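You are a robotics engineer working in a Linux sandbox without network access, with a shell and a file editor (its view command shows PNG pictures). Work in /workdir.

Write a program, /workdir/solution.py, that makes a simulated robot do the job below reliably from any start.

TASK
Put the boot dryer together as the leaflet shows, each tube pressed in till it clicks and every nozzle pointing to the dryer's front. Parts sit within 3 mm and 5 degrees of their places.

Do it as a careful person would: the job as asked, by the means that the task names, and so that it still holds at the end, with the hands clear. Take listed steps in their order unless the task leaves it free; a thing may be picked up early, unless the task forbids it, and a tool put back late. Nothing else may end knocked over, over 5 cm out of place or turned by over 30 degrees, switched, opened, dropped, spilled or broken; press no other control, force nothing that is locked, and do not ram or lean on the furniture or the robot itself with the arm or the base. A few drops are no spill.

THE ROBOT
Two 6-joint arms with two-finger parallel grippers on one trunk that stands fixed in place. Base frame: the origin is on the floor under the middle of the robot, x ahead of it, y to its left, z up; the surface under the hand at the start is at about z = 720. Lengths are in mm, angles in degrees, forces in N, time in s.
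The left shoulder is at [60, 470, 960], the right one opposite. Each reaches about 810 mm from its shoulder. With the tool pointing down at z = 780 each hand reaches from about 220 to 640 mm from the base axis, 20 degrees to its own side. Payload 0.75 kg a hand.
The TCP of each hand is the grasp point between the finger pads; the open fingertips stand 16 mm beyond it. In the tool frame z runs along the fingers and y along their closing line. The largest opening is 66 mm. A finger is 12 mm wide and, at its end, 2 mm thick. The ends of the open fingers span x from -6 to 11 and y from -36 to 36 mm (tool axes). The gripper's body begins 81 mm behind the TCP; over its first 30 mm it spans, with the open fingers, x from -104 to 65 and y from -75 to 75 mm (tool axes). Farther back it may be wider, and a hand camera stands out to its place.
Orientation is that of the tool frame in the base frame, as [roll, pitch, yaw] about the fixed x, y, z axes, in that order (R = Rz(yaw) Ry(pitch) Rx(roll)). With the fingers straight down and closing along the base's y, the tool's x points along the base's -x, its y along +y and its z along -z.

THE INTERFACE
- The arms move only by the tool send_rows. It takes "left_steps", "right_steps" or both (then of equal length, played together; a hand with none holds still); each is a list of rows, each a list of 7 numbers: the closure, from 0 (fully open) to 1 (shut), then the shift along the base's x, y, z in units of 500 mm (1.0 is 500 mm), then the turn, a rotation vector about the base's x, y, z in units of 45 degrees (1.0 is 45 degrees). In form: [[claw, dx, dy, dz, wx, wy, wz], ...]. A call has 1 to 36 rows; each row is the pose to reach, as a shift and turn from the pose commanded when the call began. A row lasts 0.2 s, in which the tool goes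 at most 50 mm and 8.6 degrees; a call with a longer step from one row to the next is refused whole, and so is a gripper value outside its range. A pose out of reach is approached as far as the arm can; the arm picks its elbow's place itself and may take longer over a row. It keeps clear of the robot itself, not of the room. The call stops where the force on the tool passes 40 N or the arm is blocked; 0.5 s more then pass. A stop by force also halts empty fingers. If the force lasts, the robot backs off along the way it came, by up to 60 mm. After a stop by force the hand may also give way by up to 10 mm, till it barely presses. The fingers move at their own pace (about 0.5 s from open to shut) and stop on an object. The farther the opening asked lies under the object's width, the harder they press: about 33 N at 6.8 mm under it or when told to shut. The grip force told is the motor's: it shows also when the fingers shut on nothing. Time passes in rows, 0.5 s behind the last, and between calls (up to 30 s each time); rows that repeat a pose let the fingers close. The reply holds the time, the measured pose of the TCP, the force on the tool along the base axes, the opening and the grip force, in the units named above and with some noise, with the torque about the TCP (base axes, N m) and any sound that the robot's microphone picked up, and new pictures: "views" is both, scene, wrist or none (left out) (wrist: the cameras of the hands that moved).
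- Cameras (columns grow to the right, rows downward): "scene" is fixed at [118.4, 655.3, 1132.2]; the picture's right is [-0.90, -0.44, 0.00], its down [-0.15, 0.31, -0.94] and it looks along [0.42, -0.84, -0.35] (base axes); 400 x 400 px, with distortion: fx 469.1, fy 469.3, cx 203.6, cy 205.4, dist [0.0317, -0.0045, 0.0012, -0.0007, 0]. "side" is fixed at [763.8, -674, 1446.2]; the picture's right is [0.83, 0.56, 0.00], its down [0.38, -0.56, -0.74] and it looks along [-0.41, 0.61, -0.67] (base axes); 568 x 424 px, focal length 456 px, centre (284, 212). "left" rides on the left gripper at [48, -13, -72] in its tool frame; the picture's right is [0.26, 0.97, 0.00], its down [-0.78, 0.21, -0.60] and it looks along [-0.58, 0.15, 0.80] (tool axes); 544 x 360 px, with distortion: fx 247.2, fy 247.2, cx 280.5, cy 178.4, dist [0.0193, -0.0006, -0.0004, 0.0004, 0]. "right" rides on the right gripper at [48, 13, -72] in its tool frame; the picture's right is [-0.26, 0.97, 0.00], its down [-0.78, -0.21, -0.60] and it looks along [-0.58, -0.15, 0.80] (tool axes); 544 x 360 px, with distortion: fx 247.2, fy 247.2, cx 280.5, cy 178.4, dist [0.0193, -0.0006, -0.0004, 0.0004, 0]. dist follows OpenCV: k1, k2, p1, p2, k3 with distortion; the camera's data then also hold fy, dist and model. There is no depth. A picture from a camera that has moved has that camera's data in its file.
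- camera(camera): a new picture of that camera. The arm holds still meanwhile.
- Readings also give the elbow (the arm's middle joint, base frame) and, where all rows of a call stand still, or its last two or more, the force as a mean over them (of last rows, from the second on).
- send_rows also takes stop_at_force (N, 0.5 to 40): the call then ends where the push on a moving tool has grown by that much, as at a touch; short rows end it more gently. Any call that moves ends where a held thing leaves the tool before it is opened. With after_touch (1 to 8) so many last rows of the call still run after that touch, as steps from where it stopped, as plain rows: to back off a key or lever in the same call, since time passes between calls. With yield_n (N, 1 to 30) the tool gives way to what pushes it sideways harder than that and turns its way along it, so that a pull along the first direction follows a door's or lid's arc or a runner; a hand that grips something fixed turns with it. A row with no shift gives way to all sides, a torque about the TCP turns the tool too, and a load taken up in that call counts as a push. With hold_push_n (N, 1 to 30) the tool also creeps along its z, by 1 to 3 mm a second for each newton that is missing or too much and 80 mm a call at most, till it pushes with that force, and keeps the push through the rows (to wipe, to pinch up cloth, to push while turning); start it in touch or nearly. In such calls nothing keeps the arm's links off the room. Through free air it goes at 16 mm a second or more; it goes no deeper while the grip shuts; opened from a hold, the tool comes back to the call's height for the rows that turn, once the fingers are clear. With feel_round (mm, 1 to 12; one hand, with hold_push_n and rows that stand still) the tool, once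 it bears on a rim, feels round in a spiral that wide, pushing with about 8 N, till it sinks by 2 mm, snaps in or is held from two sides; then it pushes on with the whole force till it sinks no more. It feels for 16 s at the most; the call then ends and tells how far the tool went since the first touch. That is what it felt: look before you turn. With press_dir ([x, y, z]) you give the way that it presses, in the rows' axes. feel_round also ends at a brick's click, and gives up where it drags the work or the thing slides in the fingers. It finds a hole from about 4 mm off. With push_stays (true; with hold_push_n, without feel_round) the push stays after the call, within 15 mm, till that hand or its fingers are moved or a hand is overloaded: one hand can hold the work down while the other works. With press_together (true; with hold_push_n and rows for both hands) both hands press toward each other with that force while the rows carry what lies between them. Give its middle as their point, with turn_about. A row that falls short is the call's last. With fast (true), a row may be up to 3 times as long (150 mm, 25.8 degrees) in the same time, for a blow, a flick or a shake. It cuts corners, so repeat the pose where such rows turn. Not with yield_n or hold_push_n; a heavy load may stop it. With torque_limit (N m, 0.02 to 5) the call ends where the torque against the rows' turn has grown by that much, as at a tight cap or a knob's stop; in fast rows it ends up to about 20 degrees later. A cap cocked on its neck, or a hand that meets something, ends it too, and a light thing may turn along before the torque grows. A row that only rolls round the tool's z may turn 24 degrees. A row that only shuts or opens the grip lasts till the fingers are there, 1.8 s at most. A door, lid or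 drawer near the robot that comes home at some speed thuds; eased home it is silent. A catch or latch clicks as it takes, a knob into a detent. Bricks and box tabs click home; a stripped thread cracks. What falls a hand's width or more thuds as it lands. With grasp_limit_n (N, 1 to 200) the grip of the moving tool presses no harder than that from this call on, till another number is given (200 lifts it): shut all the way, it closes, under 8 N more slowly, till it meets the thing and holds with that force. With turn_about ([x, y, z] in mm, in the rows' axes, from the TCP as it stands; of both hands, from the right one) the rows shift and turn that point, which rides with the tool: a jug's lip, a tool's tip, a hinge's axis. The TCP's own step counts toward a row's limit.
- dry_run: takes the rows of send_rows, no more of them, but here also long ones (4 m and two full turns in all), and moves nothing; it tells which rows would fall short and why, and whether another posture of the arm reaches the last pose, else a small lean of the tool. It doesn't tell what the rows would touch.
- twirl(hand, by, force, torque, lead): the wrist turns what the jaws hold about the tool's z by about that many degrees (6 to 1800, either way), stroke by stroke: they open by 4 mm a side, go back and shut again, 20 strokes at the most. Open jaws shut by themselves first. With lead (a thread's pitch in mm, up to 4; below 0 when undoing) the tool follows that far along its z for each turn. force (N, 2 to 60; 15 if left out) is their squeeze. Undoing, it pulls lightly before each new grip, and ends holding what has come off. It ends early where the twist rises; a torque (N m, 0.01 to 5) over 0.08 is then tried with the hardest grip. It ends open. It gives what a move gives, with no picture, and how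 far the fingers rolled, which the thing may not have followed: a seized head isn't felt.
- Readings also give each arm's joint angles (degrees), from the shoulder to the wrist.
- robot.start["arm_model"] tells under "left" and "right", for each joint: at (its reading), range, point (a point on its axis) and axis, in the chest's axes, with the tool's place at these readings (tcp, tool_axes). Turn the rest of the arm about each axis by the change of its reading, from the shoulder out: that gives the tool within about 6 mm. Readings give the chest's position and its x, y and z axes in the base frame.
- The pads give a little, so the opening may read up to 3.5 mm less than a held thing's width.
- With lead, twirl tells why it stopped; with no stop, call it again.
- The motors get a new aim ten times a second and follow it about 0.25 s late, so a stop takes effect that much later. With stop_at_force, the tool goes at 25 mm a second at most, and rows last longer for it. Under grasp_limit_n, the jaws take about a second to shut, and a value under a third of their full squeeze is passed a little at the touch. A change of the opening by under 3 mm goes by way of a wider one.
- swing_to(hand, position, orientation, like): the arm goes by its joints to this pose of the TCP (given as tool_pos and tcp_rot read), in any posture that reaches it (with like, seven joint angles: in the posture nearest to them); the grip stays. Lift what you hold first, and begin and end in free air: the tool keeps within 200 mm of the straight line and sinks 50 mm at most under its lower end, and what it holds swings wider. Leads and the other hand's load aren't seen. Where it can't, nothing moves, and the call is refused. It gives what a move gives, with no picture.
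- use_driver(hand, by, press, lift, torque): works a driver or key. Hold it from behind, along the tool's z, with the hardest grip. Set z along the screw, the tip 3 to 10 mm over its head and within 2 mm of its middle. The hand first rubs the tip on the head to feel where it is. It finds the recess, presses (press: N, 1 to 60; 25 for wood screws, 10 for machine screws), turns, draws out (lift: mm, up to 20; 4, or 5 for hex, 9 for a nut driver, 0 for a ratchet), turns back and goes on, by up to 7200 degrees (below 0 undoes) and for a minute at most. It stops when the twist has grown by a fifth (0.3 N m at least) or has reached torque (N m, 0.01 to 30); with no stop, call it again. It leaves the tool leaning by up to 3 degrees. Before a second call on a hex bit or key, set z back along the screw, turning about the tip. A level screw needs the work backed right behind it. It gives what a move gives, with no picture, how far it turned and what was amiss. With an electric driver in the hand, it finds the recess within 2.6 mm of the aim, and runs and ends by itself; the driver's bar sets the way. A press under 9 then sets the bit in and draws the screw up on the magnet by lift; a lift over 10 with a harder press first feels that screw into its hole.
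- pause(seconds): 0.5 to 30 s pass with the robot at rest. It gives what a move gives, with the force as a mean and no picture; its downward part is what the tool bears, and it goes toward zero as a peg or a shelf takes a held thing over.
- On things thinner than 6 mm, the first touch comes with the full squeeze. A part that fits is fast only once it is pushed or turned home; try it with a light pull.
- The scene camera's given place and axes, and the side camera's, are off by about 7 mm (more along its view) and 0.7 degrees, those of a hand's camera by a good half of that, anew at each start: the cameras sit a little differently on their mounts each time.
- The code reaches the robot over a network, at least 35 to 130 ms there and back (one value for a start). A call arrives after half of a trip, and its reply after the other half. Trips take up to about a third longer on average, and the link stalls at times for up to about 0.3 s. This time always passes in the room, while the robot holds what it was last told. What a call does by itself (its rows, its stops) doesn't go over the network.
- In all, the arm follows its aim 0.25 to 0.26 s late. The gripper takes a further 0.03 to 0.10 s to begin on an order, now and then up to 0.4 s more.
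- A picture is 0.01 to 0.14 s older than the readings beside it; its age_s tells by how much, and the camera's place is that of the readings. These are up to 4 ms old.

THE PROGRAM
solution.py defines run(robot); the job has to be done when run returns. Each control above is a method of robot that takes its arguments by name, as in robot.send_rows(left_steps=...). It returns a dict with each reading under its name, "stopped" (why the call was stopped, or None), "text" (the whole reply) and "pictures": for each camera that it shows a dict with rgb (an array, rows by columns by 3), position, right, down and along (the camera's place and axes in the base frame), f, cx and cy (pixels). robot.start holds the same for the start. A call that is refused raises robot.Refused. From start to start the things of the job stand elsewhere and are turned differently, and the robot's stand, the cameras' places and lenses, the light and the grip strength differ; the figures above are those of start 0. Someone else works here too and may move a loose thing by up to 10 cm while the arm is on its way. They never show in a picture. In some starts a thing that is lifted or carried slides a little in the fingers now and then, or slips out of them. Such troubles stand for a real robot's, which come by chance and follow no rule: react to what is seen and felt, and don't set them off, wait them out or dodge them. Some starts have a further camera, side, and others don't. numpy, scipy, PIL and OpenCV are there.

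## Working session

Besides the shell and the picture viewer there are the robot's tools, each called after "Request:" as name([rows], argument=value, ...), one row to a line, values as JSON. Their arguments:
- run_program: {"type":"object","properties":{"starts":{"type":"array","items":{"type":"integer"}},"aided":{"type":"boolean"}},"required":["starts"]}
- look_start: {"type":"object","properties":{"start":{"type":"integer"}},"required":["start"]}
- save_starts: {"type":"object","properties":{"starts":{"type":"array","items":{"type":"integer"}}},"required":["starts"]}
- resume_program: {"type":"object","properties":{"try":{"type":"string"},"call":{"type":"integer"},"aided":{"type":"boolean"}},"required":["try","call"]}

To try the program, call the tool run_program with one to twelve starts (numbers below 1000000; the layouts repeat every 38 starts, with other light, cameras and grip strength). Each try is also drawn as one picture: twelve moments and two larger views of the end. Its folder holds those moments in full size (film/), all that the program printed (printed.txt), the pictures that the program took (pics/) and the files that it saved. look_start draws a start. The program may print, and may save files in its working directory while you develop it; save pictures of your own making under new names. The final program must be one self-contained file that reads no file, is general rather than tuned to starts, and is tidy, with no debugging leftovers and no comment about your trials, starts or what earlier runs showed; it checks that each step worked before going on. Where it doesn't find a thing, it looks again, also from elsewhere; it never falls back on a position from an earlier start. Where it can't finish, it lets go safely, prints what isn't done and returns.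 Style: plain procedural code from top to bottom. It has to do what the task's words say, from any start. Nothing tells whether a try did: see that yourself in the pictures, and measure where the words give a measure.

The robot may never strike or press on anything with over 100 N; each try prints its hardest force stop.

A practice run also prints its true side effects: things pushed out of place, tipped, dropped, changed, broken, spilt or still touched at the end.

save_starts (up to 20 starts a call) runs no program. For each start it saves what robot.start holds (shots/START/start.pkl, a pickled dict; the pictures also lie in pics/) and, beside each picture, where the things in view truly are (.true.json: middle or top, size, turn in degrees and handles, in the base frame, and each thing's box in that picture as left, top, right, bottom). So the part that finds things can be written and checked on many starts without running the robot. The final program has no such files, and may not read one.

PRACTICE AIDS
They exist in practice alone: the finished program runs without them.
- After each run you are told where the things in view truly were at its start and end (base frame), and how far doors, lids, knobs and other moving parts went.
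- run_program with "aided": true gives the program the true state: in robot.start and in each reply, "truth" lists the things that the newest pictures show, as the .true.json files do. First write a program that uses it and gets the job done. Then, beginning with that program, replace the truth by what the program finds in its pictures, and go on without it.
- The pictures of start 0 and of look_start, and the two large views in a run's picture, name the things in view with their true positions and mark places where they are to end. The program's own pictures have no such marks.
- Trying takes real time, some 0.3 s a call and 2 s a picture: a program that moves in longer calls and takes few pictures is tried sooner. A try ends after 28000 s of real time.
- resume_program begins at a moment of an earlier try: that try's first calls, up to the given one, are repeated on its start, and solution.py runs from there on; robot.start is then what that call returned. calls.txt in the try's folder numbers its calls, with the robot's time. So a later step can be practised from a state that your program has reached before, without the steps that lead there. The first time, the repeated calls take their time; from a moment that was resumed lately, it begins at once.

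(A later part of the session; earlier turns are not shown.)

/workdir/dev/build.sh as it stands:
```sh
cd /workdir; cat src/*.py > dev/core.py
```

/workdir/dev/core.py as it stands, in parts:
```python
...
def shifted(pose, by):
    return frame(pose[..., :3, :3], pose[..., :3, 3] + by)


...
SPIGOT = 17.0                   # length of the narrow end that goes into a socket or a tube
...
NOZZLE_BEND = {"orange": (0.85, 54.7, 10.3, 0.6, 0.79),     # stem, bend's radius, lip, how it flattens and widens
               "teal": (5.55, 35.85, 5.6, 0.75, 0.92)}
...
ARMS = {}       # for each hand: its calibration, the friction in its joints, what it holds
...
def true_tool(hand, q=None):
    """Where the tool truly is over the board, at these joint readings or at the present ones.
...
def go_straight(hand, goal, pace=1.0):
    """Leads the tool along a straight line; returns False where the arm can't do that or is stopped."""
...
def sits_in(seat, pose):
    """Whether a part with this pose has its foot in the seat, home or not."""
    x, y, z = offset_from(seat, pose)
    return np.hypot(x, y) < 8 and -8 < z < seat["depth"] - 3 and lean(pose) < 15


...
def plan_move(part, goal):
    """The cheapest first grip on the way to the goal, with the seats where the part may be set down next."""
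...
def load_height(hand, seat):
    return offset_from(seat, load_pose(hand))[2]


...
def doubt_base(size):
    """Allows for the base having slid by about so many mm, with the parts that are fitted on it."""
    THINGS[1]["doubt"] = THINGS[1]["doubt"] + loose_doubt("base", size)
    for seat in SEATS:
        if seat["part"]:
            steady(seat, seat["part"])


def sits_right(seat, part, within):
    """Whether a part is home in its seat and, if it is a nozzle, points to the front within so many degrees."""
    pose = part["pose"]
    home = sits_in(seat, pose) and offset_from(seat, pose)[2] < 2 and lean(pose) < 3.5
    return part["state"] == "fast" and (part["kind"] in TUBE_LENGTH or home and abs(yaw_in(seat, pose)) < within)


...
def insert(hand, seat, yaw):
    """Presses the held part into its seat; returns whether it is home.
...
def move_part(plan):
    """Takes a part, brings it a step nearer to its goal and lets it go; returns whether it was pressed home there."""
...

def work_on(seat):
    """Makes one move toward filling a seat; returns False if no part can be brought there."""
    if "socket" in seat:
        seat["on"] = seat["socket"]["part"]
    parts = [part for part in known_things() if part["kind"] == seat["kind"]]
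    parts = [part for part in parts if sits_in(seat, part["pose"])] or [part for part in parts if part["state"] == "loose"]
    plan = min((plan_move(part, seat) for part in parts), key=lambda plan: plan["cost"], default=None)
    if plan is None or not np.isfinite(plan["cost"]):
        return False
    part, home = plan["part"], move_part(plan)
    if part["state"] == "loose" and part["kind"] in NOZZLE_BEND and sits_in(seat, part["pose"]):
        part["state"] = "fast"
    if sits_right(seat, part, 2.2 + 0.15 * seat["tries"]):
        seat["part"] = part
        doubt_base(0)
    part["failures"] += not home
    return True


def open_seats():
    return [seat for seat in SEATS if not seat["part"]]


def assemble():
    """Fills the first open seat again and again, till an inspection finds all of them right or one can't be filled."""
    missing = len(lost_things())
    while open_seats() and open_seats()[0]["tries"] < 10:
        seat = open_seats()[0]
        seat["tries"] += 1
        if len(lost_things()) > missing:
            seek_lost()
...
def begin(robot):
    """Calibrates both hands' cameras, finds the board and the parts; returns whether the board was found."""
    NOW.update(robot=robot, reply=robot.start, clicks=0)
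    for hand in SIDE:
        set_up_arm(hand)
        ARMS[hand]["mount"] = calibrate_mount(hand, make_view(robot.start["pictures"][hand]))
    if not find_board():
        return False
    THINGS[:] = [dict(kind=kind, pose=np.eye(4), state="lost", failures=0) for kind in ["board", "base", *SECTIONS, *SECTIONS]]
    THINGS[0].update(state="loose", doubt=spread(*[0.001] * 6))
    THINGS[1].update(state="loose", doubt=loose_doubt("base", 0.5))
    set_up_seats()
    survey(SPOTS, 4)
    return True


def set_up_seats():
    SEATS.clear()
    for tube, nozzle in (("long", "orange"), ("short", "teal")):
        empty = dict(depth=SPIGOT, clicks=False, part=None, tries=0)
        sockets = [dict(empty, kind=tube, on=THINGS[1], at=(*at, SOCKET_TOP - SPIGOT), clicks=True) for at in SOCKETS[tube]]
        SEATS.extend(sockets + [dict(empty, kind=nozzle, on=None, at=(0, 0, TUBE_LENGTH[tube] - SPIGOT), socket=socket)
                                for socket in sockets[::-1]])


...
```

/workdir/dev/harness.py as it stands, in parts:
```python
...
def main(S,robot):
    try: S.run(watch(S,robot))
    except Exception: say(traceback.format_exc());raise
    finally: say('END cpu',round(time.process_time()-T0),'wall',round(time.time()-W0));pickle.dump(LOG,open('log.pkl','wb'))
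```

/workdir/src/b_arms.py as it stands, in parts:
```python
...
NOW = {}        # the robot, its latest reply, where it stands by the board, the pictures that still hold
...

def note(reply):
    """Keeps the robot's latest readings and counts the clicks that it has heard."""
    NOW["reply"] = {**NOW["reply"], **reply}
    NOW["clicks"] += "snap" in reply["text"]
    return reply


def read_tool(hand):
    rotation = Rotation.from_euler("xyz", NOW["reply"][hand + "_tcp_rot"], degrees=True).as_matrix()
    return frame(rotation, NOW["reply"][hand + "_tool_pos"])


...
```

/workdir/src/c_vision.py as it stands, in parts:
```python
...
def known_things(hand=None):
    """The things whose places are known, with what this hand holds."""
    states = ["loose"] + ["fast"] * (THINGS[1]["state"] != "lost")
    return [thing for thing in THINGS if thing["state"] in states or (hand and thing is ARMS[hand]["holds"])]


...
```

```bash
cd /workdir; for d in runs/020_*; do echo -n "$d snaps: "; grep -c snap $d/dbg.txt; done; grep -n "snap\|pop" runs/032_start132/dbg.txt | cut -c1-200; ls runs/022_start126; head -5 runs/022_start126/calls.txt; cat dev/harness.py; cat src/g_find.py
```

```text
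runs/020_start104 snaps: 4
runs/020_start108 snaps: 4
runs/020_start109 snaps: 4
runs/020_start113 snaps: 4
runs/020_start69 snaps: 4
runs/020_start72 snaps: 4
runs/020_start77 snaps: 4
runs/020_start84 snaps: 4
runs/020_start86 snaps: 4
runs/020_start88 snaps: 4
runs/020_start92 snaps: 4
runs/020_start99 snaps: 4
175:    #136 mv l 506.3 3 [557.0 139.5 822.3] F [5.5 -3.0 -8.6] w 35.0 q [  22   43   90   89   35 -116]  !! ['heard: pop', 'stops so far: 1, the hardest at 40 N']
180:    #141 mv l 511.4 2 [558.5 138.8 820.0] F [-11.8 6.1 12.4] w 35.0 q [  22   44   90   91   35 -117]  !! ['heard: snap', 'stops so far: 1, the hardest at 40 N']
183:    #144 mv l 514.4 2 [558.4 138.9 820.2] F [-2.5 1.4 5.4] w 35.0 q [  22   43   90   90   35 -117]  !! ['heard: pop', 'stops so far: 1, the hardest at 40 N']
311:    #237 mv l 711.1 2 [562.9 136.9 972.3] F [9.0 -9.0 7.9] w 35.4 q [ 40  35  60 -23  61  49]  !! ['heard: snap', 'stops so far: 1, the hardest at 40 N']
487:    #371 mv l 936.3 2 [469.0 16.0 833.1] F [-11.6 13.0 13.3] w 35.9 q [ 60  47  76 -65  46 103]  !! ['heard: snap', 'stops so far: 1, the hardest at 40 N']
539:    #412 mv l 998.9 2 [472.2 105.7 833.7] F [-6.1 4.2 10.7] w 35.6 q [ 55  37  96 -75  42 116]  !! ['heard: snap', 'stops so far: 1, the hardest at 40 N']
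calls.txt
film.png
printed.txt
solution.py
1 13.0 s send_rows
2 16.9 s send_rows
3 17.8 s send_rows
4 17.9 s camera
5 23.2 s send_rows
"""Dev only: logs every call, picture and step of a run."""
import pickle,time,copy,traceback,numpy as np,cv2,ctypes
cv2.setNumThreads(1)
import scipy.linalg
    for fn in ('scipy_openblas_set_num_threads64_','scipy_openblas_set_num_threads','openblas_set_num_threads'):
        try: getattr(ctypes.CDLL(lib),fn)(1)
        except Exception: pass
LOG=[];W0=time.time()
T0=time.process_time();np.set_printoptions(suppress=True,linewidth=250,formatter=dict(float=lambda x:f'{x:.1f}'))
def say(*a):
    with open('dbg.txt','a') as f: print(*[round(x,2)+0. if isinstance(x,float) else x for x in a],file=f)
class Spy:
    def __init__(s,robot): s.robot=robot;s.start=robot.start;s.Refused=robot.Refused;s.n=0;s.truth=robot.start.get('truth');s.board=None;s.note()
    def note(s):
        for t in s.truth or []:
            if 'board' in t['name']: s.board=np.array([t['centre'][0]+30,t['centre'][1],731.5])
    def __getattr__(s,name):
        def call(**kw):
            r=getattr(s.robot,name)(**kw);s.n+=1;s.truth=r.get('truth',s.truth);s.note()
            LOG.append((name,kw,{k:v for k,v in r.items() if k not in('pictures','truth','text')}))
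            if name=='camera' and 'heard' in r.get('text',''): say('!! camera',r['text'])
            h='left' if 'left_steps' in kw or kw.get('hand')=='left' else 'right'
            if name!='camera' and 't' in r:
                extra=[l for l in r['text'].split('\n') if not l.startswith(('left_','right_','chest','t:')) and 'joints allow' not in l]
                say(f'    #{s.n} mv',h[0],r['t'],len(kw.get(h+'_steps',[])),np.array(r[h+'_tool_pos']),'F',np.array(r[h+'_force']),'w',r[h+'_grip_width'],'q',np.round(np.delete(r[h+'_joint angles'],2)).astype(int),{k:v for k,v in kw.items() if 'steps' not in k} or '',('!! '+str(extra)) if extra else '')
            return r
        return call
def pose_of(S,t):
    if t['state']!='held': return t['pose']
    h=[h for h in S.SIDE if S.ARMS[h]['holds'] is t][0];return S.true_tool(h)@t['grip']
def err(S,spy,t):
    c=[u for u in spy.truth or [] if t['kind'] in u['name']]
    if not c or spy.board is None or t['kind']=='board': return ''
    P=S.MESH[t['kind']]['points'];pose=pose_of(S,t);m=S.place(pose,(P.min(0)+P.max(0))/2*(1 if t['kind']!='base' else 0)+(0 if t['kind']!='base' else np.array([0,0,37.5])))
    u=min(c,key=lambda u:S.norm(u['centre']-spy.board-m));d=m-(u['centre']-spy.board)
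    y=S.wrapped(S.heading(pose[:3,0])-u['yaw']-90)
    return '('+','.join(f'{x:.0f}' for x in d)+(f' y{y:.1f}' if t['kind'] not in S.TUBE_LENGTH else '')+(f" t{S.lean(pose):.0f}/{u['tilt']:.0f}" if u['tilt'] or S.lean(pose)>1 else '')+')'
def overlay(S,view,name):
    arm=S.ARMS[view['hand']];things=S.known_things(view['hand'])
    lines=S.seen_outlines(view,[(t['kind'],view['mount']@t['grip'] if t is arm['holds'] else view['camera']@t['pose']) for t in things])
    s=1.5;im=cv2.resize(view['rgb'][:,:,::-1],None,fx=s,fy=s,interpolation=cv2.INTER_CUBIC)
    for l in lines:
        for p in S.project(view,l['at']): cv2.circle(im,tuple(int(x) for x in np.round((p+.5)*s-.5)),0,(255,0,255),-1)
    cv2.putText(im,name,(5,530),0,.7,(0,255,0),2);cv2.imwrite(f'ov_{name}.jpg',im,[1,88])
def brief(S,x):
    if isinstance(x,dict):
        if 'pose' in x: return f"{x['kind']}@{x['pose'][:3,3]}"
        if 'depth' in x: return f"seat{S.seat_pose(x)[:3,3]}" if x['on'] else 'seat?'
        if 'tool' in x and 'part' in x:
            T=x['tool'];return f"plan({x['cost']:.1f} {x['hand']} {brief(S,x['part'])} h{T[2,3]:.0f} t{180-S.lean(T):.0f} rel{S.heading(T[:3,2]-T[:3,0]):.0f})"
        return 'view'
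    if isinstance(x,(tuple,list)): return '['+' '.join(brief(S,y) for y in x[:2])+']'
    if isinstance(x,np.ndarray) and x.shape==(4,4): return f'{x[:3,3]}y{S.heading(x[:3,0]):.0f}t{S.lean(x):.0f}'
    if isinstance(x,float): return f'{x:.2f}'
    return str(x)
def watch(S,robot):
    spy=Spy(robot);learn=S.learn_from
    def learn2(view):
        h=view['hand'];t0=S.true_tool(h)
        pickle.dump(dict(view={k:v for k,v in view.items() if k not in('level','slopes','maps','sight','holds','rgb')},jpg=cv2.imencode('.png',view['rgb'])[1],THINGS=S.THINGS,SEATS=S.SEATS,ARMS=S.ARMS,stand=S.NOW['stand'],reply={k:v for k,v in S.NOW['reply'].items() if k!='pictures'},board=spy.board,truth=spy.truth),open(f'st_{spy.n:03d}.pkl','wb'))
        v=learn(view);overlay(S,view,f'{spy.n:03d}')
        say(f'   #{spy.n} look',h[0],'' if v['sure'] else 'UNSURE',S.difference(view['tool'],t0),' '.join(f"{t['kind'][:2]}{'*' if t['state']=='held' else ''}:{t['match']:.2f}/{t['count']}"+(err(S,spy,t) if t['count']>60 else '') for t in S.known_things(h) if t.get('count',0)>15))
        return v
    S.learn_from=learn2
    def wrap(name,before):
        f=getattr(S,name)
        def g(*a,**k):
            args=' '.join(brief(S,x) for x in a if not isinstance(x,(Spy,list)))
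            if before: say('>',name,args,'cpu',round(time.process_time()-T0))
            r=f(*a,**k)
            if not before or name in('work_on','survey','turn_to'): say(' <',name,args,'=',brief(S,r),(S.offset_from(a[1],S.load_pose(a[0])) if name in('hover','lower','insert','turn_to') and S.ARMS[a[0]]['holds'] else ''),f"{S.offset_from(a[0],a[1]['pose'])} yaw {S.yaw_in(a[0],a[1]['pose']):.1f} lean {S.lean(a[1]['pose']):.1f}" if name=='sits_right' else '')
            return r
        setattr(S,name,g)
    for n in ('work_on','grasp','set_down','survey','let_go','look_over','lay_down','inspect_dryer','turn_to','find_propped'): wrap(n,True)
    fg=S.fit_poses
    def fg2(views,kind,poses,apart):
        r=fg(views,kind,poses,apart);say('  finds',kind,len(poses),'cpu',round(time.process_time()-T0),' '.join(f'{m:.2f}{brief(S,p)}' for m,k,p in sorted(r,key=lambda f:-f[0])[:5]));return r
    S.fit_poses=fg2
    for n in ('board_in','choose_seat','choose_turn','hover','lower','insert','sits_right'): wrap(n,False)
    for n in ('travel','go_straight','settle','is_there','clear_way','lift','check_load'):
        def wrap2(n=n,f=getattr(S,n)):
            def g(*a,**k):
                r=f(*a,**k)
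                if r is None or (isinstance(r,(bool,np.bool_)) and not r): say(' !! FAILED',n,' '.join(brief(S,x) for x in a))
                return r
            setattr(S,n,g)
        wrap2()
    return spy
def main(S,robot):
    try: S.run(watch(S,robot))
    except Exception: say(traceback.format_exc());raise
    finally: say('END cpu',round(time.process_time()-T0),'wall',round(time.time()-W0));pickle.dump(LOG,open('log.pkl','wb'))


# ---------------------------------------------------------------- finding the board and the parts

TABLE_HEIGHT = 720
MESH["board and base"] = join([MESH["board"], MESH["base"]])
LYING = {"long": [about_y(90)], "short": [about_y(90)],
         "orange": [about((1, 0, 0), 90), about((1, 0, 0), -90), about_y(-65)],
         "teal": [about((1, 0, 0), 90), about((1, 0, 0), -90), about_y(-73)]}
SPOTS = [(0, 270, -75), (0, 270, -15), (0, -270, 75), (0, -270, 15), (-120, 130, -40), (-120, -130, 40), (0, 0, 0),
         (-130, 330, -40), (-130, -330, 40), (90, 130, -20), (90, -130, 20), (0, 430, 0), (0, -430, 0)]     # x, y, azimuth


def shift_scores(view, kind, pose, shifts, blur, count=70):
    """How well a thing's outline lies on a picture's edges, for each of many shifts of its pose."""
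    pose = view["camera"] @ pose
    line = outline(view, MESH[kind], pose, 4.0)
    line = subset(line, ~hidden_by(line["at"] + 0.4 * line["out"], MESH[kind], pose))
    some = subset(line, slice(None, None, len(line["at"]) // count + 1))
    points = some["at"] + (shifts @ view["camera"][:3, :3].T)[:, None]
    return edge_scores(view, points, some["along"], blur) / max(len(some["at"]), 1)


def fit_pose(views, kind, pose, doubt, others=()):
    """Fits one thing to pictures whose cameras are known. Returns its pose and each picture's match and size."""
    start, prior = pose, inv(doubt)
    for reach in (4, 3, 2, 1.5, 1.2, 1):
        known, pull, quality = prior.copy(), -prior @ untwist(inv(start) @ pose), []
        for view in views:
            seen = view["camera"] @ pose
            line, = seen_outlines(view, [(kind, seen)], [(thing["kind"], view["camera"] @ thing["pose"]) for thing in others])
            offset, weight = match_edges(view, line, reach)
            motion = pixel_motion(view, line, seen)
            known += (motion.T * weight * EDGE_WEIGHT) @ motion
            pull += (motion.T * weight * EDGE_WEIGHT) @ offset
            quality.append((weight.sum(), len(weight)))
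        pose = pose @ twist(np.linalg.solve(known, pull))
    return pose, np.array(quality)


def board_in(picture):
    """The board's pose in the robot's frame as one picture shows it, and how well it matches there."""
    view = dict(make_view(picture), camera=inv(camera_pose(picture)))
    shifts = grid(np.arange(-70, 71, 7), np.arange(-70, 71, 7), [0])
    guesses = [frame(about_z(yaw), (x, y, TABLE_HEIGHT + MAT_OVER_TABLE))
               for x, y, yaw in grid((330, 470, 610), (-210, -70, 70, 210), np.arange(-30, 31, 3))]
    scores = np.array([shift_scores(view, "board and base", pose, shifts, 3, 250) for pose in guesses])
    fits = [fit_pose([view], "board and base", shifted(guesses[k], shifts[scores[k].argmax()]), spread(12, 12, 8, 1, 1, 2))
            for k in np.argsort(-scores.max(1))[:5]]
    pose, ((matched, count),) = max(fits, key=lambda fit: fit[1][0, 0] / (fit[1][0, 1] + 100))
    return pose, matched / (count + 100)


def find_board():
    """Finds the board with one camera after another, then again with the hands raised; returns whether it did."""
    pictures = NOW["reply"]["pictures"]
    for swivel in (None, 30, 55):
        if swivel:
            for hand in SIDE:
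                follow(hand, [np.r_[read_joints(hand)[0], PARKED[1:]], PARKED])
            follow("right", [PARKED + (swivel, 15, 0, 0, -15, 0)])
            pictures = {name: note(NOW["robot"].camera(camera=name))["pictures"][name] for name in pictures}
        for name in [name for name in ("side", "scene", "right", "left") if name in pictures]:
            pose, match = board_in(pictures[name])
            if match > 0.45:
                NOW["stand"] = inv(frame(about_z(heading(pose[:3, 0])), (*pose[:2, 3], TABLE_HEIGHT + MAT_OVER_TABLE)))
                return True
    return False


def colour_share(view, kind, points):
    """How many of these points (..., points, 3) show a nozzle's colour; tubes and base have none to go by."""
    if kind not in NOZZLE_BEND:
        return np.ones(points.shape[:-2])
    if kind not in view["maps"]:
        red, green, blue = np.moveaxis(view["level"], -1, 0)
        shown = {"orange": (red - green > 0.33) & (green - blue > 0.3),
                 "teal": (green - red > 0.35) & (np.abs(green - blue) < 0.25)}[kind]
        view["maps"][kind] = cv2.morphologyEx(shown.astype(np.uint8), cv2.MORPH_CLOSE, np.ones((19, 19)))   # fills in the shine
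    return view["maps"][kind][pixel_index(view, project(view, place(view["camera"], points)))].mean(-1)


def floor_height(points):
    on_mat = (np.abs(points[:, :2] - MAT_MIDDLE) < np.add(MAT_HALF, 5)).all(1)
    on_base = (np.abs(place(inv(THINGS[1]["pose"]), points)[:, :2]) < BASE_HALF).all(1) & (THINGS[1]["state"] != "lost")
    return np.where(on_base, BASE_TOP, np.where(on_mat, 0, -MAT_OVER_TABLE))


def seated_guesses(kind):
    """Pairs of a pose and shifts of it, for the places that are made for a thing: pegs, sockets, holders, tubes."""
    poses = [seat_pose(seat) for seat in SEATS if seat["kind"] == kind and seat["on"]]
    if kind in NOZZLE_BEND:
        poses += [seat_pose(seat) for seat in spare_seats(kind)]
        poses = [pose @ frame(about_z(yaw)) for pose in poses for yaw in range(0, 360, 15)]
    else:
        poses += [frame(at=(*at, 0)) for at in PEGS] if kind in TUBE_LENGTH else [np.eye(4)]
    return [(pose, np.zeros((1, 3))) for pose in poses]


def loose_guesses(kind, views):
    """Pairs of a pose and shifts of it, for every way in which a thing may stand or lie where these pictures look."""
    if kind == "base":
        shifts = grid(np.arange(-60, 61, 5), np.arange(-60, 61, 5), [0])
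        return [(frame(about_z(yaw), (x, y, 0)), shifts) for x, y, yaw in grid((-60, 60), (-60, 60), np.arange(-45, 46, 3))]
    yaws = range(0, 360, 15 if kind in NOZZLE_BEND else 8)
    turns = [about_z(yaw) @ lying for lying in LYING[kind] for yaw in yaws]
    turns += [about_z(yaw) for yaw in (yaws if kind in NOZZLE_BEND else [0])]
    guesses = []
    for cell in grid(np.arange(-200, 141, 110), np.arange(-440, 441, 110), [0]):
        spots = cell + grid(np.arange(-55, 55, 5), np.arange(-55, 55, 5), [0.0])
        spots[:, 2] = floor_height(spots)
        middles = spots[:, None] + [20 * UP, 40 * UP]
        spots = spots[np.sum([colour_share(view, kind, middles) * in_sight(view, place(view["camera"], spots + 20 * UP))
                              for view in views], axis=0) > 0]
        for rotation in turns if len(spots) else []:
            middle, low = rotation @ SECTIONS[kind][:, 0].mean(0), (MESH[kind]["points"] @ rotation[2]).min()
            guesses.append((frame(rotation, spots.mean(0) - [*middle[:2], low]), spots - spots.mean(0)))
    return guesses


def propped_guesses(kind, poses, count, tumble, reach):
    """Pairs of a pose and shifts of it for a thing that may lean on something, with its lowest point on the floor or a holder.

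    They are drawn round the given poses: turned by up to tumble degrees and shifted by up to reach mm.
    """
    middle, steps, guesses = core_of(kind).mean(0), np.linspace(-reach, reach, 11), []
    for k, vector in enumerate(Rotation.random(count, 0).as_rotvec(degrees=True) * tumble / 180):
        pose = poses[k % len(poses)] @ frame(turn(vector), middle) @ frame(at=-middle)
        points, shifts = place(pose, MESH[kind]["points"]), grid(steps, steps, (0, HOLDER_TOP))
        lowest = points[points[:, 2].argmin()]
        guesses.append((pose, shifts + np.outer(floor_height(lowest + shifts) - lowest[2], UP)))
    return guesses


def unexplained(view):
    """The view without the edges that belong to known things."""
    free = np.ones(view["sight"].shape, np.uint8)
    for line in seen_outlines(view, [(thing["kind"], view["camera"] @ thing["pose"]) for thing in known_things()]):
        free[pixel_index(view, project(view, line["at"]))] = 0
    return dict(view, maps={}, sight=view["sight"] * cv2.erode(free, np.ones((5, 5))))


def core_of(kind):
    """Points along the middle of a thing."""
    return SECTIONS[kind][1::2, 0] if kind in SECTIONS else np.zeros((1, 3))


def stands_free(kind, pose):
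    """Whether a thing with this pose keeps out of the known things, but for its foot, which may be in a seat."""
    core, solids = core_of(kind)[1:], [solid for thing in known_things()[1:] for solid in solids_of(thing)]
    return kind == "base" or gaps(pose[None], np.c_[core, np.full(len(core), 8)], solids)[0] > 0


def ranked_poses(masked, kind, guesses, blur=2):
    """Each guess with the shift that suits the pictures best, the most promising first."""
    ranked = []
    for pose, shifts in guesses:
        points, scores = place(pose, core_of(kind)) + shifts[:, None], np.zeros(len(shifts))
        for view in [view for view in masked if in_sight(view, place(view["camera"], points.reshape(-1, 3))).any()]:
            colour = colour_share(view, kind, points) * (kind in NOZZLE_BEND)
            scores += shift_scores(view, kind, pose, shifts, blur) + 0.5 * colour
        ranked.append((scores.max(), shifted(pose, shifts[scores.argmax()])))
    return [pose for _, pose in sorted(ranked, key=lambda pair: -pair[0])]


def fit_poses(views, kind, poses, apart):
    """Fits the first poses, no more than three within so many mm of each other; returns each one's match, kind and pose."""
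    core, finds = core_of(kind), []
    for pose in poses[:80]:
        near = sum(norm(place(pose, core).mean(0) - place(other, core).mean(0)) < apart for _, _, other in finds)
        if near < 3 and len(finds) < 8 and stands_free(kind, pose):
            pose, quality = fit_pose(views, kind, pose, loose_doubt(kind, 4), known_things())
            colour = max(colour_share(view, kind, place(pose, core)) for view in views)
            finds.append((quality[:, 0].sum() / (quality[:, 1].sum() + 15) * min(1, 2 * colour), kind, pose))
    return finds


def loose_doubt(kind, size):
    """The uncertainty of a thing's pose that is known to about so many mm; the base stays flat on the mat."""
    return size ** 2 * (spread(1, 1, 0.05, 0.025, 0.025, 0.4) if kind == "base" else spread(1, 1, 0.6, 1, 1, 2))


def lost_things(*kinds):
    return [thing for thing in THINGS if thing["state"] == "lost" and (thing["kind"] in kinds or not kinds)]


def take_finds(finds):
    """Takes the good finds for lost things, the surest first."""
    for match, kind, pose in sorted(finds, key=lambda find: -find[0] * (1.15 if find[1] == "long" else 1)):
        if match > 0.5 and lost_things(kind) and stands_free(kind, pose):
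            found = lost_things(kind)[0]
            set_pose(found, pose)
            found.update(state="loose", doubt=loose_doubt(kind, 1.5))


def find_lost(views, anywhere):
    """Seeks the lost things in these pictures, in their usual places or anywhere; returns the finds too weak to take."""
    weak = []
    for group in (["base"], NOZZLE_BEND, TUBE_LENGTH):
        masked, finds = [unexplained(view) for view in views] if lost_things(*group) else [], []
        for kind in [kind for kind in group if lost_things(kind)]:
            guesses = loose_guesses(kind, views) if anywhere else seated_guesses(kind)
            finds += fit_poses(views, kind, ranked_poses(masked, kind, guesses), 40)
        take_finds(finds)
        weak += [(match, kind, pose) for match, kind, pose in finds
                 if match > 0.25 and lost_things(kind) and stands_free(kind, pose)]
    return weak


def find_propped(views, kind, pose):
    """Seeks a part in these pictures near a pose, however it is turned."""
    masked = [unexplained(view) for view in views]
    poses = ranked_poses(masked, kind, propped_guesses(kind, [pose], 1200, 180, 25), 4)
    poses = ranked_poses(masked, kind, propped_guesses(kind, poses[:30], 750, 22, 10))
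    take_finds(fit_poses(views, kind, poses, 3))


def look_over(spot, azimuth, distance=330):
    """Takes a picture of a point from above, with whichever hand does that best; returns the view or None."""
    options = []
    for hand, tilt in [(hand, tilt) for hand in SIDE for tilt in (0, 15, 30, 45)]:
        tools = pointing(YAWS, tilt, spot) @ frame(at=distance * about_y(-20)[:, 2] * -1 + (-45, 0, 78))
        load, far_side = ARMS[hand]["holds"], spot[1] * SIDE[hand] > 0
        costs = pose_costs(hand, tools, room_solids(), load=load) + tilt / 15 + np.abs(wrapped(YAWS - azimuth)) / 30
        options.append((costs.min() + 2 * far_side + 20 * bool(load), hand, tools[costs.argmin()]))
    cost, hand, tool = min(options, key=lambda option: option[0])
    return look(hand) if np.isfinite(cost) and travel(hand, tool) else None


def two_sides(x, y):
    """A spot with two azimuths, to look at it from two sides."""
    azimuth = heading((x, y, 0) - place(NOW["stand"], shoulder("left" if y > 0 else "right")))
    return [(x, y, azimuth - 45), (x, y, azimuth + 45)]


def views_of(spots, distance=330):
    return [view for x, y, azimuth in spots for view in [look_over(np.array([x, y, 30.0]), azimuth, distance)] if view]


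def survey(spots, least):
    """Looks over one spot after another till nothing is lost, and returns whether that is so.

    Each search goes by the last so many pictures. What may be a lost part gets a closer look.
    """
    views, checked = [], []
    for spot in spots:
        views += views_of([spot])
        if len(views) < least:
            continue
        find_lost(views[-4:], anywhere=False)
        for _, kind, pose in sorted(find_lost(views[-least:], anywhere=True), key=lambda find: -find[0]):
            middle = place(pose, core_of(kind)).mean(0)
            if kind != "base" and all(norm(middle - other) > 25 for other in checked):
                checked.append(middle)
                find_propped(views[-1:] + views_of(two_sides(*middle[:2]), 270), kind, pose)
                break
        if not lost_things():
            return True
    return False


def seek_lost():
    """Looks for what is lost, first round the place where it was last seen."""
    x, y, _ = lost_things()[0]["pose"][:3, 3]
    return survey(two_sides(x, y) + sorted(SPOTS, key=lambda spot: np.hypot(spot[0] - x, spot[1] - y)), 2)
```

```bash
cd /workdir; rm -rf src_v8; cp -r src src_v8; python3 - <<'E'
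import re
p='src/b_arms.py';s=open(p).read()
old=s[s.index('def note(reply):'):s.index('def read_tool(hand):')]
new='''def note(reply):
    """Keeps the robot's latest readings and what it has heard: a tube snaps into its catch and pops out of it."""
    NOW["reply"] = {**NOW["reply"], **reply}
    NOW["clicks"] += "snap" in reply["text"]
    NOW["popped"] = "snap" not in reply["text"] and (NOW["popped"] or "pop" in reply["text"])
    return reply


'''
s=s.replace(old,new);open(p,'w').write(s)
p='src/h_job.py';s=open(p).read()
old=s[s.index('def work_on(seat):'):s.index('def open_seats():')]
new='''def work_on(seat):
    """Makes one move toward filling a seat; returns False if no part can be brought there."""
    socket = seat.get("socket", seat)
    if socket is not seat:
        seat["on"] = socket["part"]
    parts = [part for part in known_things() if part["kind"] == seat["kind"]]
    seated = [part for part in parts if sits_in(seat, part["pose"])]
    if seated and seat["latched"]:
        seat["part"] = seated[0]
        doubt_base(0)
        return True
    plans = [plan_move(part, seat) for part in seated or [part for part in parts if part["state"] == "loose"]]
    plan = min(plans, key=lambda plan: plan["cost"], default=None)
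    if plan is None or not np.isfinite(plan["cost"]):
        return False
    NOW["popped"] = False
    part, home = plan["part"], move_part(plan)
    part["failures"] += not home
    seat["latched"] = home and seat["clicks"]
    if part["state"] == "loose" and part["kind"] in NOZZLE_BEND and sits_in(seat, part["pose"]):
        part["state"] = "fast"
    if sits_right(seat, part, 2.2 + 0.15 * seat["tries"]):
        seat["part"] = part
        doubt_base(0)
    if NOW["popped"]:
        socket.update(part=None, latched=False)
    return True


'''
s=s.replace(old,new)
s=s.replace('NOW.update(robot=robot, reply=robot.start, clicks=0)','NOW.update(robot=robot, reply=robot.start, clicks=0, popped=False)')
s=s.replace('empty = dict(depth=SPIGOT, clicks=False, part=None, tries=0)','empty = dict(depth=SPIGOT, clicks=False, latched=False, part=None, tries=0)')
open(p,'w').write(s)
E
sh dev/build.sh; diff dev/final_v7.py dev/core.py; cat src/d_room.py; sed -n 1,200p src/c_vision.py | grep -n "def "; grep -n "def \|in_the_way" src/c_vision.py
```

```text
287c287
<     """Keeps the robot's latest readings and counts the clicks that it has heard."""
---
>     """Keeps the robot's latest readings and what it has heard: a tube snaps into its catch and pops out of it."""
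289a290
>     NOW["popped"] = "snap" not in reply["text"] and (NOW["popped"] or "pop" in reply["text"])
711a713,719
> def in_the_way(part):
>     """Whether the hands have to keep clear of a part; one that was lost from sight in a seat may still be there."""
>     if part["state"] == "lost":
>         return any(seat["on"] and sits_in(seat, part["pose"]) for seat in SEATS)
>     return part["state"] != "held"
> 
> 
714c722
<     standing = THINGS[:2] + [part for part in THINGS[2:] if part["state"] in ("loose", "fast") and part is not without]
---
>     standing = THINGS[:2] + [part for part in THINGS[2:] if in_the_way(part) and part is not without]
1214,1215c1222,1224
<     solids = [solid for thing in known_things()[1:] for solid in solids_of(thing)]
<     return kind == "base" or gaps(pose[None], np.c_[core_of(kind), np.full(len(core_of(kind)), 8)], solids)[0] > 0
---
>     """Whether a thing with this pose keeps out of the known things, but for its foot, which may be in a seat."""
>     core, solids = core_of(kind)[1:], [solid for thing in known_things()[1:] for solid in solids_of(thing)]
>     return kind == "base" or gaps(pose[None], np.c_[core, np.full(len(core), 8)], solids)[0] > 0
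1334a1344
> SQUEEZE = 0.58                      # a closure 9 mm under the parts' width: the full force, and no more travel than that needs
1346c1356
<     return 30 < read_opening(hand) < 43 and ARMS[hand]["claw"] == 1
---
>     return 30 < read_opening(hand) < 43 and ARMS[hand]["claw"] == SQUEEZE
1442c1452
<     set_claw(hand, 1)
---
>     set_claw(hand, SQUEEZE)
1641,1642c1651,1653
<     if "socket" in seat:
<         seat["on"] = seat["socket"]["part"]
---
>     socket = seat.get("socket", seat)
>     if socket is not seat:
>         seat["on"] = socket["part"]
1644,1645c1655,1661
<     parts = [part for part in parts if sits_in(seat, part["pose"])] or [part for part in parts if part["state"] == "loose"]
<     plan = min((plan_move(part, seat) for part in parts), key=lambda plan: plan["cost"], default=None)
---
>     seated = [part for part in parts if sits_in(seat, part["pose"])]
>     if seated and seat["latched"]:
>         seat["part"] = seated[0]
>         doubt_base(0)
>         return True
>     plans = [plan_move(part, seat) for part in seated or [part for part in parts if part["state"] == "loose"]]
>     plan = min(plans, key=lambda plan: plan["cost"], default=None)
1647a1664
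>     NOW["popped"] = False
1648a1666,1667
>     part["failures"] += not home
>     seat["latched"] = home and seat["clicks"]
1654c1673,1674
<     part["failures"] += not home
---
>     if NOW["popped"]:
>         socket.update(part=None, latched=False)
1682c1702
<     NOW.update(robot=robot, reply=robot.start, clicks=0)
---
>     NOW.update(robot=robot, reply=robot.start, clicks=0, popped=False)
1699c1719
<         empty = dict(depth=SPIGOT, clicks=False, part=None, tries=0)
---
>         empty = dict(depth=SPIGOT, clicks=False, latched=False, part=None, tries=0)


# ---------------------------------------------------------------- keeping clear of things

TIGHT, ROOMY = 8, 22        # a narrow gap between the hand and a thing, and a comfortable one


def post(low, high, radius, middle=(0, 0), half=(0, 0)):
    """An upright solid, as its pose, half sizes and radius: a box whose sides are swollen by the radius."""
    return frame(at=(*middle, (low + high) / 2)), np.array([*half, (high - low) / 2]), radius


def horn_solid(one, other):
    along, thick = other[0] - one[0], norm(one[1])
    axes = np.array([np.cross((0, 1, 0), unit(along)), (0, 1, 0), unit(along)]).T
    return frame(axes, one[0] + along / 2), np.array([0, other[2, 1] - thick, norm(along) / 2 + 2]), thick


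SOLIDS = {kind: [post(0, length, RADIUS)] for kind, length in TUBE_LENGTH.items()}
SOLIDS.update({kind: [post(0, 32, RADIUS)] + [horn_solid(*SECTIONS[kind][[a, b]]) for a, b in ((2, 6), (6, 9), (9, 12))]
               for kind in NOZZLE_BEND})
SOLIDS["base"] = [post(0, BASE_TOP, 7, half=np.subtract(BASE_HALF, 7))]
SOLIDS["base"] += [post(0, SOCKET_TOP, 21, at) for pair in SOCKETS.values() for at in pair]
SOLIDS["board"] = [post(-200, -MAT_OVER_TABLE, 0, half=(900, 1200)), post(-200, 0, 0, MAT_MIDDLE, MAT_HALF)]
SOLIDS["board"] += [post(-20, HOLDER_TOP, 0, at, (HOLDER_HALF, HOLDER_HALF)) for at in HOLDERS]
SOLIDS["board"] += [post(-20, 20, 11, at) for at in PEGS]
LEAFLET = frame(about_y(36), (128, 0, 0)) @ frame(at=(50, 0, 160)), np.array([50, 330, 162]), 0
PALM = np.array([[(-32, 30), (-76, 76), (-105, -80)],       # in the tool's frame: the fingers' rail,
                 [(-22, 22), (45, 74), (-74, -73)], [(-22, 22), (-74, -45), (-74, -73)],        # its two ends,
                 [(42, 66), (-24, 24), (-94, -71)],         # the camera
                 [(-118, -30), (-24, 24), (-140, -93)]])    # and the bracket opposite
PALM_BALLS = np.vstack([grid(*[np.linspace(a, b, (b - a + 63) // 32 - (b - a < 2)) for a, b in box], [0]) for box in PALM])
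ROBOT = [post(773, 833, 0, half=(175, 615))] + [post(833, 1000, 95, shoulder(hand)[:2]) for hand in SIDE]


def solids_of(thing):
    return [(thing["pose"] @ pose, half, radius) for pose, half, radius in SOLIDS[thing["kind"]]]


def in_the_way(part):
    """Whether the hands have to keep clear of a part; one that was lost from sight in a seat may still be there."""
    if part["state"] == "lost":
        return any(seat["on"] and sits_in(seat, part["pose"]) for seat in SEATS)
    return part["state"] != "held"


def room_solids(without=None):
    solids = [LEAFLET] + [(NOW["stand"] @ pose, half, radius) for pose, half, radius in ROBOT]
    standing = THINGS[:2] + [part for part in THINGS[2:] if in_the_way(part) and part is not without]
    return solids + [solid for thing in standing for solid in solids_of(thing)]


def solid_gap(points, half, radius):
    """The distance of points, in a solid's frame, from that solid; below zero inside it."""
    x, y, z = np.moveaxis(np.abs(points) - half, -1, 0)
    side = np.sqrt(np.maximum(x, 0) ** 2 + np.maximum(y, 0) ** 2) + np.minimum(np.maximum(x, y), 0) - radius
    return np.sqrt(np.maximum(side, 0) ** 2 + np.maximum(z, 0) ** 2) + np.minimum(np.maximum(side, z), 0)


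def gaps(poses, balls, solids, enough=40.0):
    """For each pose of a body made of balls (x, y, z, radius), its least gap to the solids."""
    middle = balls[:, :3].mean(0, keepdims=True)
    size = (norm(balls[:, :3] - middle, axis=1) + balls[:, 3]).max()
    least = np.full(len(poses), enough)
    for pose, half, radius in solids:
        inside = inv(pose) @ poses
        near = solid_gap(place(inside, middle)[:, 0], half, radius) - size < least
        least[near] = np.minimum(least[near], (solid_gap(place(inside[near], balls[:, :3]), half, radius) - balls[:, 3]).min(1))
    return least


def finger_balls(opening):
    """The fingers' edges; their tips may come nearer to things than the rest of the hand."""
    corners = np.vstack([rings[-1] for back in (16, 5, -8, -24, -40, -56) for rings in finger_rings(opening, back)])
    return np.c_[corners, np.interp(corners[:, 2], (-40, 0), (-3, -TIGHT))]


def part_balls(kind, pose=np.eye(4), above=0):
    sections = SECTIONS[kind][SECTIONS[kind][:, 0, 2] > above]
    return np.c_[place(pose, sections[:, 0]), sections[:, 2, 1]]


def clearance(hand, q, solids, opening=66, load=None):
    """For each set of joint readings, the least gap of the arm and its load to the solids and to itself."""
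    forearm, tool = arm_foot(hand) @ chain(hand, q + ARMS[hand]["error"][:6])[1], true_tool(hand, q)
    balls = [PALM_BALLS, finger_balls(opening)] + ([part_balls(load["kind"], load["grip"])] if load else [])
    return np.min([gaps(tool, np.vstack(balls + [grid([0], [0], (-135, -165, -200), [40])]), solids),
                   gaps(forearm, grid([0], [0], np.linspace(0, 270, 9), [40]), solids),
                   gaps(inv(forearm) @ tool, np.vstack(balls), [post(0, FOREARM - 30, 25)])], axis=0)
9:def camera_pose(picture):
14:def make_view(picture):
28:def project(view, points):
32:def pixel_index(view, pixels):
37:def mask_fingers(view, hand):
46:def outline(view, mesh, pose, gap=3.0):
64:def subset(line, keep):
68:def in_sight(view, points):
72:def hidden_by(points, mesh, pose):
92:def in_picture(view, kind, pose):
99:def seen_outlines(view, shapes, others=()):
112:def slope_products(slope_u, slope_v):
116:def edge_strength(products, u, v):
123:def match_edges(view, line, reach):
140:def edge_maps(view, blur):
153:def edge_scores(view, points, along, blur):
160:def pixel_motion(view, line, pose):
167:def likeliest_twist(view, line, pose, doubt):
188:def blur_in_pixels(view, line, pose, doubt):
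193:def gather(lines):
9:def camera_pose(picture):
14:def make_view(picture):
28:def project(view, points):
32:def pixel_index(view, pixels):
37:def mask_fingers(view, hand):
46:def outline(view, mesh, pose, gap=3.0):
64:def subset(line, keep):
68:def in_sight(view, points):
72:def hidden_by(points, mesh, pose):
92:def in_picture(view, kind, pose):
99:def seen_outlines(view, shapes, others=()):
112:def slope_products(slope_u, slope_v):
116:def edge_strength(products, u, v):
123:def match_edges(view, line, reach):
140:def edge_maps(view, blur):
153:def edge_scores(view, points, along, blur):
160:def pixel_motion(view, line, pose):
167:def likeliest_twist(view, line, pose, doubt):
188:def blur_in_pixels(view, line, pose, doubt):
193:def gather(lines):
205:def calibrate_mount(hand, view):
210:    def silhouette(pose):
229:def calibration_gain(hand):
240:def fit_view(view, tool, tool_doubt, things):
253:    def lay_out():
280:def hand_view(hand, picture):
287:def known_things(hand=None):
293:def set_pose(thing, pose):
301:def learn_from(view):
326:def look(hand):
332:def proof(thing):
337:def refit(view, thing, **guess):
```

```bash
cd /workdir; cat > dev/latch_stub.py <<'E'
import sys;sys.path.insert(0,'/workdir/dev')
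import core,harness,numpy as np
done=set()
lg=core.let_go
def let_go(hand,seat=None):
    part=core.ARMS[hand]['holds']
    if seat and part['kind'] in core.NOZZLE_BEND and part['kind'] not in done:
        done.add(part['kind'])
        for k in range(8):
            core.go_straight(hand,core.shifted(core.true_tool(hand),1.5*core.UP))
            if core.NOW['popped'] or core.load_height(hand,seat)>4: break
        harness.say('TEST pulled',core.NOW['popped'],core.load_height(hand,seat))
    lg(hand,seat)
    if seat and part['kind'] in core.TUBE_LENGTH and part['kind'] not in done:
        done.add(part['kind']);part['state']='lost';harness.say('TEST lost',part['kind'])
core.let_go=let_go
def run(robot): harness.main(core,robot)
E
cp dev/latch_stub.py solution.py
```

```text
(no output)
```

Request:
run_program(starts=[116,119,127,129], aided=true)

```text
start 116: the program ran to its end; ended at 483 s after 377 calls; force stops 0; side effects: none; picture: runs/033_start116/film.png
truly, at the start (base frame, mm): orange nozzle middle [461.0, -305.0, 781.0], turned -55.0 degrees; orange nozzle middle [352.0, -415.0, 781.0], turned -30.0 degrees; teal nozzle middle [470.0, -394.0, 774.0], turned -140.0 degrees; teal nozzle middle [353.0, -292.0, 774.0], turned -115.0 degrees; long dryer tube middle [475.0, 240.0, 809.0], turned -90.0 degrees; long dryer tube middle [360.0, 135.0, 809.0], turned -90.0 degrees; short dryer tube middle [475.0, 135.0, 777.0], turned -90.0 degrees; short dryer tube middle [360.0, 240.0, 777.0], turned -90.0 degrees; boot dryer base middle [420.0, -80.0, 769.0], turned -90.0 degrees; boot dryer work board middle [390.0, -80.0, 735.0], turned -90.0 degrees; leaflet middle [687.0, -119.0, 853.0], turned -92.0 degrees
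truly, at the end (base frame, mm): orange nozzle middle [445.0, -155.0, 978.0], turned -90.0 degrees; orange nozzle middle [445.0, -4.0, 978.0], turned -91.0 degrees; teal nozzle middle [373.0, -35.0, 905.0], turned -91.0 degrees; teal nozzle middle [372.0, -125.0, 905.0], turned -90.0 degrees; long dryer tube middle [462.0, -5.0, 869.0], turned 2.0 degrees; long dryer tube middle [462.0, -155.0, 869.0], turned -38.0 degrees; short dryer tube middle [380.0, -35.0, 836.0], turned -105.0 degrees; short dryer tube middle [380.0, -125.0, 836.0], turned -163.0 degrees

start 119: the program ran to its end; ended at 655 s after 470 calls; force stops 0; side effects: none; picture: runs/033_start119/film.png
truly, at the start (base frame, mm): orange nozzle middle [411.0, -205.0, 781.0], turned -55.0 degrees; orange nozzle middle [302.0, -315.0, 781.0], turned -30.0 degrees; teal nozzle middle [420.0, -294.0, 774.0], turned -140.0 degrees; teal nozzle middle [303.0, -192.0, 774.0], turned -115.0 degrees; long dryer tube middle [425.0, 340.0, 809.0], turned -90.0 degrees; long dryer tube middle [310.0, 235.0, 809.0], turned -90.0 degrees; short dryer tube middle [425.0, 235.0, 777.0], turned -90.0 degrees; short dryer tube middle [310.0, 340.0, 777.0], turned -90.0 degrees; boot dryer base middle [370.0, 20.0, 769.0], turned -90.0 degrees; boot dryer work board middle [340.0, 20.0, 735.0], turned -90.0 degrees
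truly, at the end (base frame, mm): orange nozzle middle [396.0, -55.0, 978.0], turned -89.0 degrees; orange nozzle middle [396.0, 95.0, 978.0], turned -89.0 degrees; teal nozzle middle [323.0, 65.0, 905.0], turned -90.0 degrees; teal nozzle middle [323.0, -25.0, 905.0], turned -90.0 degrees; long dryer tube middle [412.0, -55.0, 869.0], turned -79.0 degrees; long dryer tube middle [412.0, 95.0, 869.0], turned 91.0 degrees; short dryer tube middle [330.0, -25.0, 836.0], turned -3.0 degrees; short dryer tube middle [330.0, 65.0, 836.0], turned -152.0 degrees

start 127: the program ran to its end; ended at 594 s after 423 calls; force stops 0; side effects: none; picture: runs/033_start127/film.png
truly, at the start (base frame, mm): orange nozzle middle [461.0, -205.0, 781.0], turned -55.0 degrees; orange nozzle middle [352.0, -315.0, 781.0], turned -30.0 degrees; teal nozzle middle [470.0, -294.0, 774.0], turned -140.0 degrees; teal nozzle middle [353.0, -192.0, 774.0], turned -115.0 degrees; long dryer tube middle [475.0, 340.0, 809.0], turned -90.0 degrees; long dryer tube middle [360.0, 235.0, 809.0], turned -90.0 degrees; short dryer tube middle [475.0, 235.0, 777.0], turned -90.0 degrees; short dryer tube middle [360.0, 340.0, 777.0], turned -90.0 degrees; boot dryer base middle [420.0, 20.0, 769.0], turned -90.0 degrees; boot dryer work board middle [390.0, 20.0, 735.0], turned -90.0 degrees; leaflet middle [683.0, 31.0, 853.0], turned -94.0 degrees
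truly, at the end (base frame, mm): orange nozzle middle [446.0, -55.0, 978.0], turned -92.0 degrees; orange nozzle middle [446.0, 95.0, 978.0], turned -93.0 degrees; teal nozzle middle [373.0, -25.0, 905.0], turned -89.0 degrees; teal nozzle middle [373.0, 65.0, 905.0], turned -91.0 degrees; long dryer tube middle [462.0, -55.0, 869.0], turned -73.0 degrees; long dryer tube middle [462.0, 95.0, 869.0], turned 106.0 degrees; short dryer tube middle [380.0, -25.0, 836.0], turned 5.0 degrees; short dryer tube middle [380.0, 65.0, 836.0], turned 24.0 degrees

start 129: the program ran to its end; ended at 596 s after 465 calls; force stops 0; side effects: none; picture: runs/033_start129/film.png
truly, at the start (base frame, mm): orange nozzle middle [511.0, -204.0, 781.0], turned -55.0 degrees; orange nozzle middle [402.0, -314.0, 781.0], turned -30.0 degrees; teal nozzle middle [520.0, -294.0, 774.0], turned -140.0 degrees; teal nozzle middle [403.0, -192.0, 774.0], turned -115.0 degrees; long dryer tube middle [525.0, 340.0, 809.0], turned -90.0 degrees; long dryer tube middle [410.0, 235.0, 809.0], turned -90.0 degrees; short dryer tube middle [525.0, 235.0, 777.0], turned -90.0 degrees; short dryer tube middle [410.0, 340.0, 777.0], turned -90.0 degrees; boot dryer base middle [470.0, 20.0, 769.0], turned -90.0 degrees; boot dryer work board middle [440.0, 20.0, 735.0], turned -90.0 degrees
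truly, at the end (base frame, mm): orange nozzle middle [496.0, -55.0, 978.0], turned -88.0 degrees; orange nozzle middle [495.0, 96.0, 978.0], turned -91.0 degrees; teal nozzle middle [423.0, -25.0, 905.0], turned -90.0 degrees; teal nozzle middle [422.0, 65.0, 905.0], turned -89.0 degrees; long dryer tube middle [512.0, -55.0, 869.0], turned -82.0 degrees; long dryer tube middle [512.0, 95.0, 869.0], turned -91.0 degrees; short dryer tube middle [430.0, 65.0, 836.0], turned -34.0 degrees; short dryer tube middle [430.0, -25.0, 836.0], turned -1.0 degrees
```

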